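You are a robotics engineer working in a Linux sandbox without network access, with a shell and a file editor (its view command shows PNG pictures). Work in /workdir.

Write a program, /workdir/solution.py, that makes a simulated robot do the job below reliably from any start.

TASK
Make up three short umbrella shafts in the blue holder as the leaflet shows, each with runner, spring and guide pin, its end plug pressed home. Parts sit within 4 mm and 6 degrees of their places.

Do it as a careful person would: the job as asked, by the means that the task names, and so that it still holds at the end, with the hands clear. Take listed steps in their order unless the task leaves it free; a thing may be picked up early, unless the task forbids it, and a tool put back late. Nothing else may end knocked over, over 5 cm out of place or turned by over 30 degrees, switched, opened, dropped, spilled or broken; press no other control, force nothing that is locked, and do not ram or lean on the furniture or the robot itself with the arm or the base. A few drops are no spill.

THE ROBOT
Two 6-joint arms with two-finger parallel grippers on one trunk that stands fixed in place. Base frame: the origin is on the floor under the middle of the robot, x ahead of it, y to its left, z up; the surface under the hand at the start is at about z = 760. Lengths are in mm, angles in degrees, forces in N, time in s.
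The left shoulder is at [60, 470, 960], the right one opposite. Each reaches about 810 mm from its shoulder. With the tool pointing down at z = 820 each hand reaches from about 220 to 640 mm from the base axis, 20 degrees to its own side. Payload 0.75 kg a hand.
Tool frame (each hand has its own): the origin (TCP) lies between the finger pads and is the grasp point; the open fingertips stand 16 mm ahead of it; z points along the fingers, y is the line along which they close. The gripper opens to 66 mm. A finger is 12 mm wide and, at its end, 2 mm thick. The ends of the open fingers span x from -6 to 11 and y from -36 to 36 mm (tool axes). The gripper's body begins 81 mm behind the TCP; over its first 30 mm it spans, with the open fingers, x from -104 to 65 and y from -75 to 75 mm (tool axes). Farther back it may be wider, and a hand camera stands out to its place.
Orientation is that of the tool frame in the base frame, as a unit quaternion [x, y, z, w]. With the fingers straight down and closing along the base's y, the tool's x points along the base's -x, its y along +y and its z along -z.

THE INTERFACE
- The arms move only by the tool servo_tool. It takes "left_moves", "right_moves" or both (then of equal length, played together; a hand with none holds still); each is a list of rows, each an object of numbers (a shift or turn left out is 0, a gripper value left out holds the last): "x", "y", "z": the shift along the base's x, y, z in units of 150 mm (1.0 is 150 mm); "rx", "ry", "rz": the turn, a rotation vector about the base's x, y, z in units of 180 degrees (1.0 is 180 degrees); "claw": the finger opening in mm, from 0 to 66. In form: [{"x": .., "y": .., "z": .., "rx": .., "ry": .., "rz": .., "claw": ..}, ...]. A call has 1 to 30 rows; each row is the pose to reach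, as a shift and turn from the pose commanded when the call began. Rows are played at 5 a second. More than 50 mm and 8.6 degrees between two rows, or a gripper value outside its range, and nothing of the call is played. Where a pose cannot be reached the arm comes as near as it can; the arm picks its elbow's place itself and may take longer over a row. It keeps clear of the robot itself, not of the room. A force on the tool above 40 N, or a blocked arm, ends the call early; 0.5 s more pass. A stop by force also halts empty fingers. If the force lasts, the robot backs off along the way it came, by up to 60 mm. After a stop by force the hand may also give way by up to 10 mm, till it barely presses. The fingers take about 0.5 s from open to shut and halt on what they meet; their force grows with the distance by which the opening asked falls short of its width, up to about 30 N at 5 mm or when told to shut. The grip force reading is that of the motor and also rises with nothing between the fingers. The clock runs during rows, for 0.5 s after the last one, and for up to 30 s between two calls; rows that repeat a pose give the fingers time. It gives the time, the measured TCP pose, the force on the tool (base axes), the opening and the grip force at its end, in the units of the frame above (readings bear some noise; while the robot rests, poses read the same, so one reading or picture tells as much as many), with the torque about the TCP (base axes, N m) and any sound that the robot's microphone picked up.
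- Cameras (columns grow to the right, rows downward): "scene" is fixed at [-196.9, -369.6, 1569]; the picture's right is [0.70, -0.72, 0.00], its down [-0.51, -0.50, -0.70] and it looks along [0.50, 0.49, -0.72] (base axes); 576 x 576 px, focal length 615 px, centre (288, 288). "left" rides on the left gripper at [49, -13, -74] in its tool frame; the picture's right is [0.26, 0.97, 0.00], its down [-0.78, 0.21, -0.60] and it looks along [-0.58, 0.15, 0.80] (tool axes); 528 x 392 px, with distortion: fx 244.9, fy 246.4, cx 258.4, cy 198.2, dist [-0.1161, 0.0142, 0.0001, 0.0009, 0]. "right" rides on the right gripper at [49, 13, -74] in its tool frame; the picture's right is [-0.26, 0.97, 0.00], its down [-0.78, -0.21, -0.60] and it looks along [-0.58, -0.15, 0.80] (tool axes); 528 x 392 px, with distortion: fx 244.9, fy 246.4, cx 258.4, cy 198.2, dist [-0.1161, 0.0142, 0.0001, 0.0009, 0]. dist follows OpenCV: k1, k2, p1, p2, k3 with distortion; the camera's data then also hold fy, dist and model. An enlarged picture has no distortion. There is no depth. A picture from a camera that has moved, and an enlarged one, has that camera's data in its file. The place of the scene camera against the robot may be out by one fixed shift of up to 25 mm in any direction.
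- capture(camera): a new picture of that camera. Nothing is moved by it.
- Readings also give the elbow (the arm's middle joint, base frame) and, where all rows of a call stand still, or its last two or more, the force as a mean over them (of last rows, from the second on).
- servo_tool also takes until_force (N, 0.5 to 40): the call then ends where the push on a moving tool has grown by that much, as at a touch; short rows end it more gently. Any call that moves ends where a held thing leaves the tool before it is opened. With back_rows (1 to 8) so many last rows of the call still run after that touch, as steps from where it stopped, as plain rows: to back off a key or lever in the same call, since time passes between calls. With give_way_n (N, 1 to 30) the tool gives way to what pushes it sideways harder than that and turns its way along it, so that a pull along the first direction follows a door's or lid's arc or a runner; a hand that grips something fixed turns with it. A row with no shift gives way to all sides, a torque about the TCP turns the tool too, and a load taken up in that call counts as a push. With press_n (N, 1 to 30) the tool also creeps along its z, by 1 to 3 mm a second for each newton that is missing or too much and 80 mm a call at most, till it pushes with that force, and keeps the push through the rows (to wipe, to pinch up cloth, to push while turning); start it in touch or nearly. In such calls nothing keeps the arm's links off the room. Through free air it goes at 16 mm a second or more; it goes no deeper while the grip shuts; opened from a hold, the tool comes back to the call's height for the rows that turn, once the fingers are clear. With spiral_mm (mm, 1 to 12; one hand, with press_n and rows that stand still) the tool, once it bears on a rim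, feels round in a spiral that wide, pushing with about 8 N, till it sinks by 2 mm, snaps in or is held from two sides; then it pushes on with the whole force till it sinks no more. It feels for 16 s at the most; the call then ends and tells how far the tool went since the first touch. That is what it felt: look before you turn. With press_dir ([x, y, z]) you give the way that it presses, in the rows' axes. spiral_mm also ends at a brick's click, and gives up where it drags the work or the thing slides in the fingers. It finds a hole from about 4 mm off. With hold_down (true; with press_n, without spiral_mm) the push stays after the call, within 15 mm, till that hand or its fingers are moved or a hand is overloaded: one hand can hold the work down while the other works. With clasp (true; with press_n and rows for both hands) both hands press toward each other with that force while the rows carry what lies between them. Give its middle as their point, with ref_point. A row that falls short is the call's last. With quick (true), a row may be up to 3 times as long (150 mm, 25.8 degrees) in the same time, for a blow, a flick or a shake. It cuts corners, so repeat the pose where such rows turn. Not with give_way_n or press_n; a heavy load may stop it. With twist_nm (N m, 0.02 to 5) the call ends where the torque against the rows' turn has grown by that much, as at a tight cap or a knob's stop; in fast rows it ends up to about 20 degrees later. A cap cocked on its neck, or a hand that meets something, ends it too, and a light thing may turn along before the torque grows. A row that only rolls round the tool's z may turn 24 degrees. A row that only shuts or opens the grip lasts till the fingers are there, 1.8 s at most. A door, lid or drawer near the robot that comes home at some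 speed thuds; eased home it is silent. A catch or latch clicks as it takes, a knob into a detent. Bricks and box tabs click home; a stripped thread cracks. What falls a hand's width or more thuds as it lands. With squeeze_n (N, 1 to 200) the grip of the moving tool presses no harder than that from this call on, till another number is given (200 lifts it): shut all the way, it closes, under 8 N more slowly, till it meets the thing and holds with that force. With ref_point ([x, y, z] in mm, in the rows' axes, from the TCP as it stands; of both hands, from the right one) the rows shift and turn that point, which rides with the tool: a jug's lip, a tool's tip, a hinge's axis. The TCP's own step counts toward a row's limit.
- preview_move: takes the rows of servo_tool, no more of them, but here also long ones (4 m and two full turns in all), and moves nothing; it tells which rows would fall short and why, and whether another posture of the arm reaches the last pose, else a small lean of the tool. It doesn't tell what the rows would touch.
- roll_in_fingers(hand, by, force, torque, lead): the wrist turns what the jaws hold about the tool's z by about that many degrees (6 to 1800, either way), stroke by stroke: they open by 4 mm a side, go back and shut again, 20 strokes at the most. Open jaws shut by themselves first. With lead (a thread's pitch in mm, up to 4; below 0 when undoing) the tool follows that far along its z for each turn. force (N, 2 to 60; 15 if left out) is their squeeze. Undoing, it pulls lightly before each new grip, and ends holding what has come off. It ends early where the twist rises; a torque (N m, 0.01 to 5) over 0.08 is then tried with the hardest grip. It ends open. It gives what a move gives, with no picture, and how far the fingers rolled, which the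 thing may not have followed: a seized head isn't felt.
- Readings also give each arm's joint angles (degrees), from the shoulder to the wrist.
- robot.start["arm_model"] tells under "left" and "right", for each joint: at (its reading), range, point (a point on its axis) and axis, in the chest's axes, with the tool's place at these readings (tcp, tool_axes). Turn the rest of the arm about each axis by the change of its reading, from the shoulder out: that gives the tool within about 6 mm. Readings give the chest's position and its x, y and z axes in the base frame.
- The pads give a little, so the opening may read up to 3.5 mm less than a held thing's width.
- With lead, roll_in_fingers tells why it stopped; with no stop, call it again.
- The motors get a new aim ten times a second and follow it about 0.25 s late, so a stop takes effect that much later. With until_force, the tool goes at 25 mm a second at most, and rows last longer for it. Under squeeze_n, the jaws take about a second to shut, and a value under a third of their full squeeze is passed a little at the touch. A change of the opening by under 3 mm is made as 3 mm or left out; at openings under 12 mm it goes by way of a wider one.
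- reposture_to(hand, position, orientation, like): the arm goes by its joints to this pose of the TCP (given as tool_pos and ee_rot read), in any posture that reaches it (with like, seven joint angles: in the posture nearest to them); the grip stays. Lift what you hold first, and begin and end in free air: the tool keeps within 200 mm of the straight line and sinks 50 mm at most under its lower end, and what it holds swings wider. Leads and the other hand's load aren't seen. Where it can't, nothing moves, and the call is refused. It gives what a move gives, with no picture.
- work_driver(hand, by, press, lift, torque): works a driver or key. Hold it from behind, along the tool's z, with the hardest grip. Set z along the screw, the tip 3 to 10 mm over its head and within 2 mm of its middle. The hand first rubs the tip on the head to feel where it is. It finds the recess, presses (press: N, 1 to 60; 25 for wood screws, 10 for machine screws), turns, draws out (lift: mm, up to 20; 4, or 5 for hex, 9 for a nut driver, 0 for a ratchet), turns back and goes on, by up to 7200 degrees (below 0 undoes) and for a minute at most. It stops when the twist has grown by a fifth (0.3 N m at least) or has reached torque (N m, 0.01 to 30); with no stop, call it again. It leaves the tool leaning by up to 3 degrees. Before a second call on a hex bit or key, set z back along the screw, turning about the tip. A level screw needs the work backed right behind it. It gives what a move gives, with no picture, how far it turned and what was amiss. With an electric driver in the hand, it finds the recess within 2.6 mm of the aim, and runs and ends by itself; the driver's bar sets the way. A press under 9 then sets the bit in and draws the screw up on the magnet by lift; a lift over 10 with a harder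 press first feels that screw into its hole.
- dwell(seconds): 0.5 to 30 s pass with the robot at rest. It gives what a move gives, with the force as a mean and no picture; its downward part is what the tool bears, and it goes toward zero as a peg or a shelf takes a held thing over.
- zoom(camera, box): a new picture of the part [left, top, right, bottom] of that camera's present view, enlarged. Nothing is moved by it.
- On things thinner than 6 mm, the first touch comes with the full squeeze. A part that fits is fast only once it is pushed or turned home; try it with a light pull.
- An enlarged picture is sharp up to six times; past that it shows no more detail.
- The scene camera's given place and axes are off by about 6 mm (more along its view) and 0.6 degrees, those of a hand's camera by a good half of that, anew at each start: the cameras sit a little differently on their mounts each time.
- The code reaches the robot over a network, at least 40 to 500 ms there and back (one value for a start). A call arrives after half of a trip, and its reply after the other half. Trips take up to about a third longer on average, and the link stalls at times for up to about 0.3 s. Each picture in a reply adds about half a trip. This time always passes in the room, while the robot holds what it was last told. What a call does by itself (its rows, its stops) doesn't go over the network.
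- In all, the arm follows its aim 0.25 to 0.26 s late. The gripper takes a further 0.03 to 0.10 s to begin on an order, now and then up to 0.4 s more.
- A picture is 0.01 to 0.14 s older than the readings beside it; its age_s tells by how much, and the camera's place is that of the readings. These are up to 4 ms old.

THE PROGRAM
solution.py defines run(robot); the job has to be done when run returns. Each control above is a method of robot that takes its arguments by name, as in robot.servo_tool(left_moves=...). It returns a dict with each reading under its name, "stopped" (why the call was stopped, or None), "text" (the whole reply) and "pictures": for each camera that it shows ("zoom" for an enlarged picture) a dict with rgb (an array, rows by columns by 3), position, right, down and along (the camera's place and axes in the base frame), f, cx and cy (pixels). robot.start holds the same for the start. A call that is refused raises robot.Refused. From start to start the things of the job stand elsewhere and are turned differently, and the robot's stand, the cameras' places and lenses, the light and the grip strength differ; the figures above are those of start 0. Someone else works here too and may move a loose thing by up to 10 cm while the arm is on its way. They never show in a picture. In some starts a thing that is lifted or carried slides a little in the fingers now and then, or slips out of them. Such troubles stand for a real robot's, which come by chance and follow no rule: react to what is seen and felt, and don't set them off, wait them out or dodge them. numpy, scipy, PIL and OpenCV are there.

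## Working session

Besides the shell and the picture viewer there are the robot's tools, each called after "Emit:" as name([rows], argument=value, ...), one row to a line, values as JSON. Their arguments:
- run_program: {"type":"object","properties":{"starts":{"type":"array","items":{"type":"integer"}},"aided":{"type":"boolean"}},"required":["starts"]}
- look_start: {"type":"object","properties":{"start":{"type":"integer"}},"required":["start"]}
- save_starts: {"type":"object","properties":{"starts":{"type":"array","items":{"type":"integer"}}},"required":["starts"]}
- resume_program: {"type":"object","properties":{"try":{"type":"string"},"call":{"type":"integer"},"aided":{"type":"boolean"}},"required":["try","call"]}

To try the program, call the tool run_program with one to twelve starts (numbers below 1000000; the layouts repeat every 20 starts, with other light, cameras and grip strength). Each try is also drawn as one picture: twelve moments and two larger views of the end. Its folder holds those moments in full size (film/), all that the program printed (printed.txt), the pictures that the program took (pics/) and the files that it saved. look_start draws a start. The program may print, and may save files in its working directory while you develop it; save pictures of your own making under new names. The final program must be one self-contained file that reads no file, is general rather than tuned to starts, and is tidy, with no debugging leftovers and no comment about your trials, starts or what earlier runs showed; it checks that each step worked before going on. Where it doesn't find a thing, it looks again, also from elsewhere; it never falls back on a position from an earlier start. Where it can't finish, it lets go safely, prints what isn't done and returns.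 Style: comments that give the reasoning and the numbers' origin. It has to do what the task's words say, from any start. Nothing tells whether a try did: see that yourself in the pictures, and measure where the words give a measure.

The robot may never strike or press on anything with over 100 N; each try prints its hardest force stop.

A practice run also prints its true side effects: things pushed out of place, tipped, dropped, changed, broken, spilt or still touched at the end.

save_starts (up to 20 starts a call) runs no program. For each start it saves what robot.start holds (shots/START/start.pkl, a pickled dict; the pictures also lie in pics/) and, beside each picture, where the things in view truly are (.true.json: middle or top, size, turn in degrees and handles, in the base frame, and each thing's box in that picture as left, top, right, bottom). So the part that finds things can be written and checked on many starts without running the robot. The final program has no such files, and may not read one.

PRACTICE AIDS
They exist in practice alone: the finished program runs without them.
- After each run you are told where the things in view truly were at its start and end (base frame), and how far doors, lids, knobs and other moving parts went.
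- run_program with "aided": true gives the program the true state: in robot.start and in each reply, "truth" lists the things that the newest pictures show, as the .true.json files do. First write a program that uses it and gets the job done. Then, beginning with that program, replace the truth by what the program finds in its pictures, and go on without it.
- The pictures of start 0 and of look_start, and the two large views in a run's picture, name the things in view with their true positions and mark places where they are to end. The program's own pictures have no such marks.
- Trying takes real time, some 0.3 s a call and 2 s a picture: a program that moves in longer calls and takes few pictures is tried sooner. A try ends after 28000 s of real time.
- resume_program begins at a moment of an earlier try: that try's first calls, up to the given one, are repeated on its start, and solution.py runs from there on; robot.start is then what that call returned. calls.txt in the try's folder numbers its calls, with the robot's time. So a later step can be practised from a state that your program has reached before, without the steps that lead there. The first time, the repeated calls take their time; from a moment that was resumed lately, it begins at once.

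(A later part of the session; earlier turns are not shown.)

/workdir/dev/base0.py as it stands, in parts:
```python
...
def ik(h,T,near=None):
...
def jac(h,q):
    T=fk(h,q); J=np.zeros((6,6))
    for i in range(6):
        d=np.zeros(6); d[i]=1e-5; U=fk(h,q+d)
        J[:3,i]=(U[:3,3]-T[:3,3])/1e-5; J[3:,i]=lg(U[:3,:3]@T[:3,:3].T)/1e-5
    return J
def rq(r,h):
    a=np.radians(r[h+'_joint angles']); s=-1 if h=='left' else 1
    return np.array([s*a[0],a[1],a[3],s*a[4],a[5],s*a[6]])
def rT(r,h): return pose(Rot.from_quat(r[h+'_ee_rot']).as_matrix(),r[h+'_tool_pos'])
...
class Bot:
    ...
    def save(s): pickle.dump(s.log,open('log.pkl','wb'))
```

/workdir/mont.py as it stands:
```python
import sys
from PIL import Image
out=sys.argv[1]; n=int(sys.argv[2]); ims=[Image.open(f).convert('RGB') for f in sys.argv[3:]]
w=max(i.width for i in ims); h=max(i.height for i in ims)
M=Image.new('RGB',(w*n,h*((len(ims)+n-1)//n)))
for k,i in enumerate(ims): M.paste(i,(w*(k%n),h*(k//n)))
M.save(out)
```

```bash
cd /workdir/dev; cat > a1.py <<'E'
from base0 import *
from PIL import Image
np.set_printoptions(precision=2,suppress=True,linewidth=200)
L=pickle.load(open('../runs/003_start0/log.pkl','rb'))
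k=0
for e in L:
    if e['kind']=='move':
        h=e['h']; r=e['r']; q=rq(r,h); qi=ik(h,rT(r,h),q)
        J=jac(h,q); tau=J[:3].T@r[h+'_force']/1000+J[3:].T@r[h+'_torque']
        print(h[0],r['t'],np.degrees(e['q'][:1]),'lag',np.degrees(e['q']-qi),'tau',tau,'dp',rT(r,h)[:3,3]-e['cmd'][:3,3], round(np.abs(np.degrees(qi-q)).max(),2))
    if e['kind']=='pic':
        Image.fromarray(e['p']['rgb']).save(f'/tmp/p{k:02d}.png'); k+=1; print(e['p']['rgb'].shape,{k:v for k,v in e['p'].items() if k in('f','cx','cy','fy')})
E
python3 a1.py; python3 ../mont.py /tmp/a.png 3 /tmp/p0[0-5].png /tmp/p08.png /tmp/p09.png;  python3 ../mont.py /tmp/b.png 2 /tmp/p0[67].png
```

```text
r 3.1 [52.93] lag [ 0.43  0.57 -1.42 -0.79  0.36 -0.27] tau [-0.18  1.99  3.35 -0.18  3.09  0.  ] dp [-0.3 -2.8 -1.7] 0.05
r 4.5 [53.13] lag [ 0.43  0.66 -1.36 -0.65  0.61  0.15] tau [0.38 1.11 2.24 0.05 2.17 0.04] dp [ 0.8  -2.3  -0.47] 0.32
r 5.7 [53.33] lag [ 0.41  0.35 -0.97 -0.54  0.17  0.11] tau [-0.09  1.56  3.05 -0.14  2.99  0.04] dp [ 0.61 -2.77 -1.46] 0.39
r 7.0 [53.53] lag [ 0.33  0.03 -0.27 -0.43 -0.29  0.16] tau [-0.14  1.94  3.39 -0.12  3.25  0.01] dp [ 0.42 -2.42 -1.06] 0.39
r 8.3 [53.73] lag [ 0.53  0.37 -1.26 -0.71  0.73  0.46] tau [-0.62 -2.02 -2.22 -0.26 -1.54 -0.01] dp [ 1.83 -2.14 -2.78] 0.38
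r 9.6 [53.93] lag [ 0.4   0.23 -0.69 -0.61  0.21  0.33] tau [ 0.34  0.95  1.8  -0.01  1.73  0.03] dp [ 0.85 -1.85 -1.12] 0.09
r 10.9 [54.13] lag [ 0.35  0.41 -0.97 -0.45  0.33  0.44] tau [0.49 0.66 1.5  0.08 1.6  0.01] dp [ 0.77 -2.13 -0.88] 0.59
r 12.2 [54.33] lag [ 0.37 -0.04 -0.26 -0.47 -0.22  0.44] tau [-0.26  1.39  2.46 -0.23  2.38 -0.02] dp [ 0.8  -2.28 -1.55] 0.12
r 13.6 [54.53] lag [ 0.36 -0.11 -0.06 -0.44 -0.26  0.28] tau [-0.16  1.46  2.92 -0.21  2.99  0.01] dp [ 1.02 -2.01 -1.24] 0.22
r 14.9 [54.73] lag [ 0.49  0.04 -0.44 -0.7  -0.06  0.52] tau [ 0.15  1.55  2.93 -0.07  2.95 -0.02] dp [ 1.25 -2.42 -1.55] 0.46
r 16.2 [54.93] lag [ 0.47  0.08 -0.49 -0.56  0.26  0.02] tau [-0.28 -1.02 -1.36 -0.07 -1.11  0.03] dp [ 1.98 -1.7  -1.58] 0.39
r 17.7 [54.73] lag [ 0.28  0.02 -0.62 -0.72  0.17  0.06] tau [-0.59 -1.92 -1.91 -0.09 -1.2  -0.04] dp [-0.35 -0.92 -2.75] 0.14
r 18.9 [54.53] lag [ 0.12 -0.43 -0.12 -0.96 -0.24 -0.26] tau [-0.01  2.02  2.53 -0.01  2.01 -0.06] dp [-2.38  0.19 -4.54] 0.1
r 20.1 [54.33] lag [ 0.19 -0.6  -0.1  -1.   -0.17 -0.3 ] tau [-0.34 -0.44 -0.66 -0.06 -0.57  0.03] dp [-1.8   0.12 -6.15] 0.18
r 21.4 [54.13] lag [ 0.16 -0.79 -0.09 -1.09 -0.17  0.01] tau [ 0.1  -0.34 -1.04  0.14 -1.17  0.03] dp [-2.33  0.47 -7.98] 0.29
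r 22.9 [53.93] lag [ 0.2  -0.76 -0.31 -0.87 -0.08  0.09] tau [-0.32 -0.98 -2.   -0.03 -2.01  0.03] dp [-1.55 -0.35 -8.82] 0.16
r 24.2 [53.73] lag [ 0.16 -0.82 -0.88 -0.98  0.39 -0.05] tau [-0.7  -1.25 -3.05 -0.12 -3.25  0.02] dp [ -2.07   0.16 -12.38] 0.2
r 25.5 [53.53] lag [ 0.12 -0.94 -0.87 -1.04  0.44 -0.33] tau [ 0.04 -2.09 -3.45  0.16 -3.19  0.  ] dp [ -2.48   0.68 -13.56] 0.39
r 26.8 [53.33] lag [ 0.15 -1.18 -0.61 -1.    0.03  0.09] tau [ 0.54 -0.92 -2.24  0.29 -2.36 -0.01] dp [ -2.59  -0.17 -14.56] 0.43
r 28.1 [53.13] lag [ 0.23 -1.56 -0.15 -1.07 -0.11 -0.02] tau [-0.17 -1.92 -3.81  0.04 -3.78  0.01] dp [ -1.7    0.   -15.97] 0.07
r 29.5 [52.93] lag [ 0.15 -1.48 -0.46 -1.14  0.07 -0.13] tau [-0.16  0.09 -1.78  0.01 -2.48  0.01] dp [ -2.6   0.5 -16.9] 0.58
r 31.0 [52.73] lag [ 0.24 -1.55 -0.35 -1.    0.13 -0.16] tau [-0.07 -1.29 -3.48  0.05 -3.76  0.02] dp [ -1.3    0.12 -17.05] 0.07
r 32.3 [52.53] lag [ 0.11 -1.98  0.95 -1.07 -1.05  0.23] tau [0.33 2.26 1.6  0.18 0.53 0.01] dp [ -2.89   0.46 -14.61] 0.09
r 33.6 [52.33] lag [ 0.08 -1.82  0.27 -1.   -0.27  0.07] tau [ 0.18 -1.27 -3.61  0.11 -3.97  0.02] dp [ -2.37   1.32 -16.59] 0.25
r 34.9 [52.13] lag [ 0.12 -1.63 -0.04 -1.03 -0.09 -0.02] tau [-0.07 -0.94 -3.35  0.04 -3.8  -0.01] dp [ -2.15   1.01 -16.39] 0.15
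r 36.2 [51.93] lag [ 0.22 -1.5  -0.3  -1.22  0.06 -0.1 ] tau [ 0.4  -1.32 -3.58  0.21 -3.84 -0.  ] dp [ -2.02   0.72 -16.51] 0.12
r 37.5 [51.73] lag [ 0.06 -2.22  1.44 -0.74 -1.4  -0.3 ] tau [-0.15  2.06  1.55  0.02  0.58  0.03] dp [ -2.28   0.25 -14.75] 0.42
r 38.8 [51.53] lag [ 0.16 -2.11  0.96 -0.94 -1.    0.13] tau [-0.11  0.19 -1.09  0.02 -1.61 -0.04] dp [ -1.94   0.2  -16.2 ] 0.1
r 40.0 [51.33] lag [ 0.24 -2.05  0.71 -1.1  -0.68  0.13] tau [ 0.17 -0.61 -2.81  0.09 -3.32  0.02] dp [ -1.49   0.48 -16.97] 0.21
r 41.4 [51.13] lag [ 0.13 -1.55  0.   -1.06 -0.2  -0.09] tau [ 0.1   0.59 -0.68  0.06 -1.36 -0.01] dp [ -2.23   0.98 -15.65] 0.34
r 42.8 [50.93] lag [ 0.23 -1.74  0.27 -1.32 -0.35 -0.07] tau [ 0.15  0.53 -1.23  0.11 -2.05  0.04] dp [ -2.06   1.09 -16.26] 0.25
r 44.2 [51.13] lag [ 0.38 -1.19 -0.79 -0.87  0.41  0.26] tau [ 0.09 -1.9  -3.93  0.04 -3.81  0.02] dp [  0.17  -1.02 -16.15] 0.09
r 45.6 [51.33] lag [ 0.44 -1.05 -0.81 -0.66  0.27  0.52] tau [-0.13 -0.86 -2.03 -0.18 -2.05 -0.04] dp [  0.91  -2.32 -14.87] 0.17
r 47.0 [51.53] lag [ 0.52 -0.59 -1.38 -0.71  0.6   0.23] tau [-0.71 -0.46 -1.65 -0.32 -1.79  0.02] dp [  1.16  -3.   -13.2 ] 0.4
r 48.2 [51.73] lag [ 0.39 -0.54 -1.31 -0.35  0.76  0.3 ] tau [-0.27  0.29 -0.76 -0.18 -1.21 -0.02] dp [  1.62  -2.35 -12.25] 0.23
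r 49.5 [51.93] lag [ 0.53 -0.6  -0.62 -0.61  0.2   0.41] tau [ 0.2   0.89  0.4  -0.03 -0.12 -0.01] dp [ 1.88 -2.68 -9.21] 0.16
r 50.9 [52.13] lag [ 0.35 -0.35 -0.87 -0.56  0.39  0.28] tau [-0.62  1.06  0.59 -0.25 -0.03 -0.02] dp [ 0.65 -1.69 -7.99] 0.11
r 52.5 [52.33] lag [ 0.37 -0.34 -0.44 -0.63 -0.06  0.43] tau [-0.12  1.81  2.64 -0.1   2.22 -0.01] dp [ 0.33 -1.98 -5.69] 0.24
r 53.8 [52.53] lag [ 0.26 -0.08 -0.18 -0.43 -0.34  0.33] tau [-0.57  2.22  3.3  -0.3   2.86 -0.02] dp [-0.19 -1.94 -1.71] 0.1
r 55.1 [52.73] lag [ 0.26  0.5  -1.12 -0.24  0.53  0.5 ] tau [-0.46 -1.65 -1.68 -0.22 -1.05  0.01] dp [ 0.7  -1.88 -0.85] 0.44
r 56.4 [52.93] lag [ 0.45  0.62 -1.25 -0.62  0.69  0.24] tau [-0.5  -1.43 -1.58 -0.21 -1.09  0.  ] dp [ 1.3 -2.  -0.3] 0.27
l 61.2 [-53.86] lag [-0.46 -0.32  0.47 -6.22 -1.77  6.1 ] tau [-0.63  0.64 -1.67  0.01 -0.17 -0.03] dp [-0.9 -1.5 -2.3] 2.08
l 64.2 [-40.56] lag [-0.44  0.56 -0.29 -1.72 -1.12  1.85] tau [-0.94 -0.55  1.13  0.32  0.6   0.07] dp [-3.4  3.3  0.1] 0.49
l 65.5 [-40.36] lag [-0.33  0.46 -0.22 -1.39 -1.27  1.59] tau [-0.83  0.02  1.76  0.34  0.54 -0.06] dp [-4.07  2.14  0.6 ] 0.14
l 66.8 [-40.16] lag [-0.67  0.46 -0.01 -2.19 -1.68  2.2 ] tau [-0.61  0.07  1.79  0.36  0.48 -0.06] dp [-3.14  3.36  0.91] 0.09
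l 68.1 [-39.96] lag [-0.58  0.28 -0.23 -1.13 -1.72  1.15] tau [-0.74 -0.54  1.12  0.22  0.56 -0.03] dp [-3.8   2.57  0.04] 0.28
l 69.4 [-39.76] lag [-0.56  0.26  0.11 -1.82 -1.81  1.98] tau [-0.84 -0.01  1.87  0.42  0.58 -0.02] dp [-3.47  2.15  0.87] 0.06
l 70.7 [-39.56] lag [-0.42  0.44 -0.15 -1.31 -1.39  1.34] tau [-0.96  0.05  1.85  0.42  0.62 -0.02] dp [-3.63  2.32  1.02] 0.2
l 72.0 [-39.36] lag [-0.58  0.34 -0.04 -1.41 -1.76  1.87] tau [-1.13 -0.16  1.67  0.34  0.74 -0.04] dp [-3.5   2.47  1.08] 0.09
l 73.3 [-39.16] lag [-0.4   0.47 -0.01 -1.83 -1.37  2.2 ] tau [-0.89  0.01  1.71  0.32  0.59 -0.08] dp [-3.56  2.5   1.15] 0.07
l 74.5 [-38.96] lag [-0.45  0.31  0.08 -1.24 -1.51  1.43] tau [-0.64 -0.63  0.33  0.14  0.4   0.06] dp [-2.92  1.71  1.73] 0.07
l 75.8 [-38.76] lag [-0.58  0.3   0.08 -1.55 -1.67  1.68] tau [-0.65  0.48  2.17  0.52  0.6  -0.04] dp [-2.88  2.5   1.22] 0.25
l 77.2 [-38.56] lag [-0.52  0.17  0.22 -1.57 -1.74  2.1 ] tau [-0.81 -0.13  1.56  0.31  0.59 -0.06] dp [-2.94  1.77  1.23] 0.23
l 78.5 [-38.76] lag [-0.66 -0.01  0.47 -2.19 -1.8   2.07] tau [-0.35  0.16  0.74  0.13  0.42 -0.03] dp [-1.68  2.1   0.52] 0.16
l 79.8 [-38.96] lag [-0.75 -0.25  0.74 -2.11 -2.11  1.7 ] tau [-0.13 -0.17 -0.6  -0.07  0.08  0.08] dp [-1.02  1.21  0.93] 0.11
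l 81.1 [-39.16] lag [-0.8  -0.48  0.77 -1.51 -1.97  1.23] tau [ 0.53 -0.02 -1.61 -0.32 -0.44  0.07] dp [0.44 0.7  0.55] 0.1
l 82.3 [-39.36] lag [-0.87 -0.67  0.94 -2.07 -2.2   1.84] tau [ 0.93  1.07 -0.33 -0.1  -0.62 -0.04] dp [ 0.4   0.67 -0.42] 0.04
l 83.6 [-39.56] lag [-0.84 -0.79  0.84 -1.93 -1.91  1.84] tau [ 1.09  0.98 -1.41 -0.21 -0.9   0.1 ] dp [ 0.97  0.82 -1.88] 0.09
l 84.8 [-39.76] lag [-0.99 -0.96  1.07 -2.32 -2.23  1.93] tau [ 0.84  0.73 -1.64 -0.28 -0.78  0.1 ] dp [ 1.53  0.75 -2.03] 0.12
l 86.1 [-39.96] lag [-0.72 -0.7   0.63 -1.29 -1.72  1.2 ] tau [ 1.2   0.36 -1.62 -0.3  -0.78  0.05] dp [ 0.5   0.37 -1.56] 0.21
l 87.3 [-40.16] lag [-0.87 -0.91  0.89 -1.88 -2.03  1.55] tau [ 1.01  0.7  -1.43 -0.25 -0.77  0.06] dp [ 1.06  0.36 -2.09] 0.12
l 88.6 [-40.36] lag [-0.81 -0.96  0.93 -1.91 -1.86  1.5 ] tau [ 1.13  0.62 -1.46 -0.2  -0.81  0.11] dp [ 1.43  0.04 -2.3 ] 0.24
l 89.9 [-40.56] lag [-0.81 -0.82  1.01 -2.41 -2.01  2.28] tau [ 0.8   1.53 -0.46 -0.15 -0.67 -0.05] dp [ 0.8  0.1 -1.5] 0.09
l 91.1 [-40.76] lag [-0.85 -0.8   0.74 -1.66 -2.08  1.4 ] tau [ 0.77  0.69 -1.54 -0.3  -0.81  0.05] dp [ 0.37  0.24 -1.69] 0.14
l 92.4 [-40.96] lag [-0.63 -0.7   0.73 -1.77 -1.54  1.78] tau [ 1.49  0.69 -1.55 -0.22 -0.96  0.09] dp [ 0.64 -0.04 -1.67] 0.24
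l 93.8 [-41.16] lag [-0.84 -0.79  0.9  -2.32 -2.02  2.06] tau [ 0.91  0.52 -1.62 -0.27 -0.67  0.08] dp [ 0.61  0.17 -1.63] 0.09
l 95.2 [-41.36] lag [-0.58 -0.61  0.87 -2.07 -1.48  2.3 ] tau [ 0.62  1.11 -1.44 -0.43 -0.68 -0.07] dp [ 0.79 -0.45 -0.48] 0.17
l 96.6 [-41.56] lag [-0.71 -0.7   0.83 -2.28 -1.77  2.06] tau [ 1.22  0.83 -1.51 -0.22 -0.87  0.1 ] dp [ 0.36 -0.08 -1.42] 0.05
l 97.9 [-41.76] lag [-0.51 -0.48  0.71 -2.32 -1.33  2.24] tau [ 1.03  0.78 -1.65 -0.26 -0.78  0.09] dp [ 0.04 -0.03 -1.05] 0.09
l 99.1 [-41.96] lag [-0.75 -0.73  0.88 -2.07 -1.76  1.88] tau [ 0.69  0.72 -1.42 -0.22 -0.74  0.09] dp [ 1.02 -0.4  -0.87] 0.23
l 100.5 [-42.16] lag [-0.83 -0.67  0.97 -2.65 -1.88  2.41] tau [ 0.69  0.89 -1.37 -0.26 -0.6   0.04] dp [ 1.   -0.08 -0.57] 0.18
l 101.8 [-42.36] lag [-0.95 -0.7   0.7  -2.12 -2.08  2.06] tau [ 1.03  0.97 -0.69 -0.2  -0.63 -0.06] dp [ 0.58  0.52 -1.56] 0.28
l 103.3 [-42.56] lag [-0.8  -0.65  0.7  -1.62 -1.79  1.49] tau [ 0.93  1.08 -1.39 -0.31 -0.72 -0.01] dp [ 0.86 -0.2  -0.64] 0.09
l 104.6 [-42.36] lag [-0.56 -0.28  0.42 -1.46 -1.34  1.67] tau [ 0.15  0.78 -0.57 -0.18 -0.38 -0.05] dp [-0.22  0.32 -0.16] 0.15
l 105.9 [-42.16] lag [-0.42 -0.08  0.23 -1.4  -1.24  1.37] tau [ 0.16  0.19 -0.38 -0.02 -0.17  0.04] dp [-1.5   0.52  0.03] 0.04
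l 107.2 [-41.96] lag [-0.58  0.11  0.05 -1.72 -1.46  1.85] tau [-0.53  0.68  1.23  0.24  0.09 -0.01] dp [-2.18  1.9  -0.27] 0.12
l 108.8 [-41.76] lag [-0.71  0.33 -0.16 -1.59 -1.68  1.57] tau [-0.76  0.14  1.78  0.37  0.56 -0.02] dp [-2.86  2.87  0.25] 0.22
l 110.1 [-41.56] lag [-0.54  0.39 -0.17 -1.43 -1.37  1.56] tau [-0.57 -0.05  1.76  0.33  0.46 -0.06] dp [-2.84  2.52  0.58] 0.17
l 111.4 [-41.36] lag [-0.43  0.5  -0.12 -1.87 -1.37  2.35] tau [-1.19 -0.02  1.74  0.36  0.68 -0.01] dp [-3.71  2.35  1.02] 0.22
l 112.6 [-41.16] lag [-0.4   0.38 -0.14 -1.68 -1.16  1.58] tau [-0.52 -0.77  0.89  0.26  0.44  0.05] dp [-3.09  2.37  0.07] 0.08
l 113.8 [-40.96] lag [-0.42  0.45 -0.12 -1.66 -1.32  1.91] tau [-1.23 -0.32  1.57  0.32  0.71 -0.02] dp [-3.46  2.26  0.83] 0.06
l 115.1 [-40.76] lag [-0.54  0.43 -0.19 -1.62 -1.47  2.29] tau [-1.23  0.06  1.78  0.32  0.7  -0.07] dp [-3.43  2.84  0.41] 0.09
l 116.5 [-40.56] lag [-0.48  0.26 -0.1  -1.44 -1.41  1.78] tau [-0.8   0.17  1.82  0.37  0.49 -0.05] dp [-3.1  2.2  0. ] 0.07
r 118.0 [52.93] lag [ 0.42  0.66 -1.37 -0.62  0.76  0.22] tau [ 0.07 -1.01 -1.15 -0.06 -0.79 -0.02] dp [ 1.1 -1.9 -0.5] 0.39
(392, 528, 3) {'f': 244.9, 'cx': 258.4, 'cy': 198.2, 'fy': 246.4}
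r 120.5 [52.93] lag [ 0.42 -0.15  0.05 -0.74 -0.55  0.19] tau [-0.05 -0.01  0.64 -0.01  0.93 -0.03] dp [ 0.2 -2.4 -1.2] 0.37
(392, 528, 3) {'f': 244.9, 'cx': 258.4, 'cy': 198.2, 'fy': 246.4}
r 123.1 [52.93] lag [ 0.4  -0.08 -0.6  -0.84  0.34  0.05] tau [-0.33 -1.87 -2.15 -0.17 -1.55  0.  ] dp [ 0.6 -0.9 -3.9] 0.22
(392, 528, 3) {'f': 244.9, 'cx': 258.4, 'cy': 198.2, 'fy': 246.4}
r 125.6 [52.93] lag [ 0.39 -0.39  0.18 -0.8  -0.54  0.14] tau [ 0.24  1.68  2.9   0.12  2.73 -0.01] dp [-0.  -1.8 -2.9] 0.1
(392, 528, 3) {'f': 244.9, 'cx': 258.4, 'cy': 198.2, 'fy': 246.4}
r 127.9 [52.93] lag [ 0.31 -0.44  0.26 -0.7  -0.62 -0.02] tau [ 0.07 -0.06  0.47  0.07  0.74 -0.04] dp [-0.4 -1.6 -3. ] 0.33
(392, 528, 3) {'f': 244.9, 'cx': 258.4, 'cy': 198.2, 'fy': 246.4}
(392, 528, 3) {'f': 244.9, 'cx': 258.4, 'cy': 198.2, 'fy': 246.4}
(576, 576, 3) {'f': 1844.1, 'cx': -75.6, 'cy': 535.8}
(576, 576, 3) {'f': 1844.1, 'cx': 366.9, 'cy': 581.4}
(393, 528, 3) {'f': 191.1, 'cx': 259.1, 'cy': 198.9}
(393, 528, 3) {'f': 746.9, 'cx': 636.7, 'cy': 698.3}
(393, 528, 3) {'f': 416.6, 'cx': 515.3, 'cy': 389.5}
```

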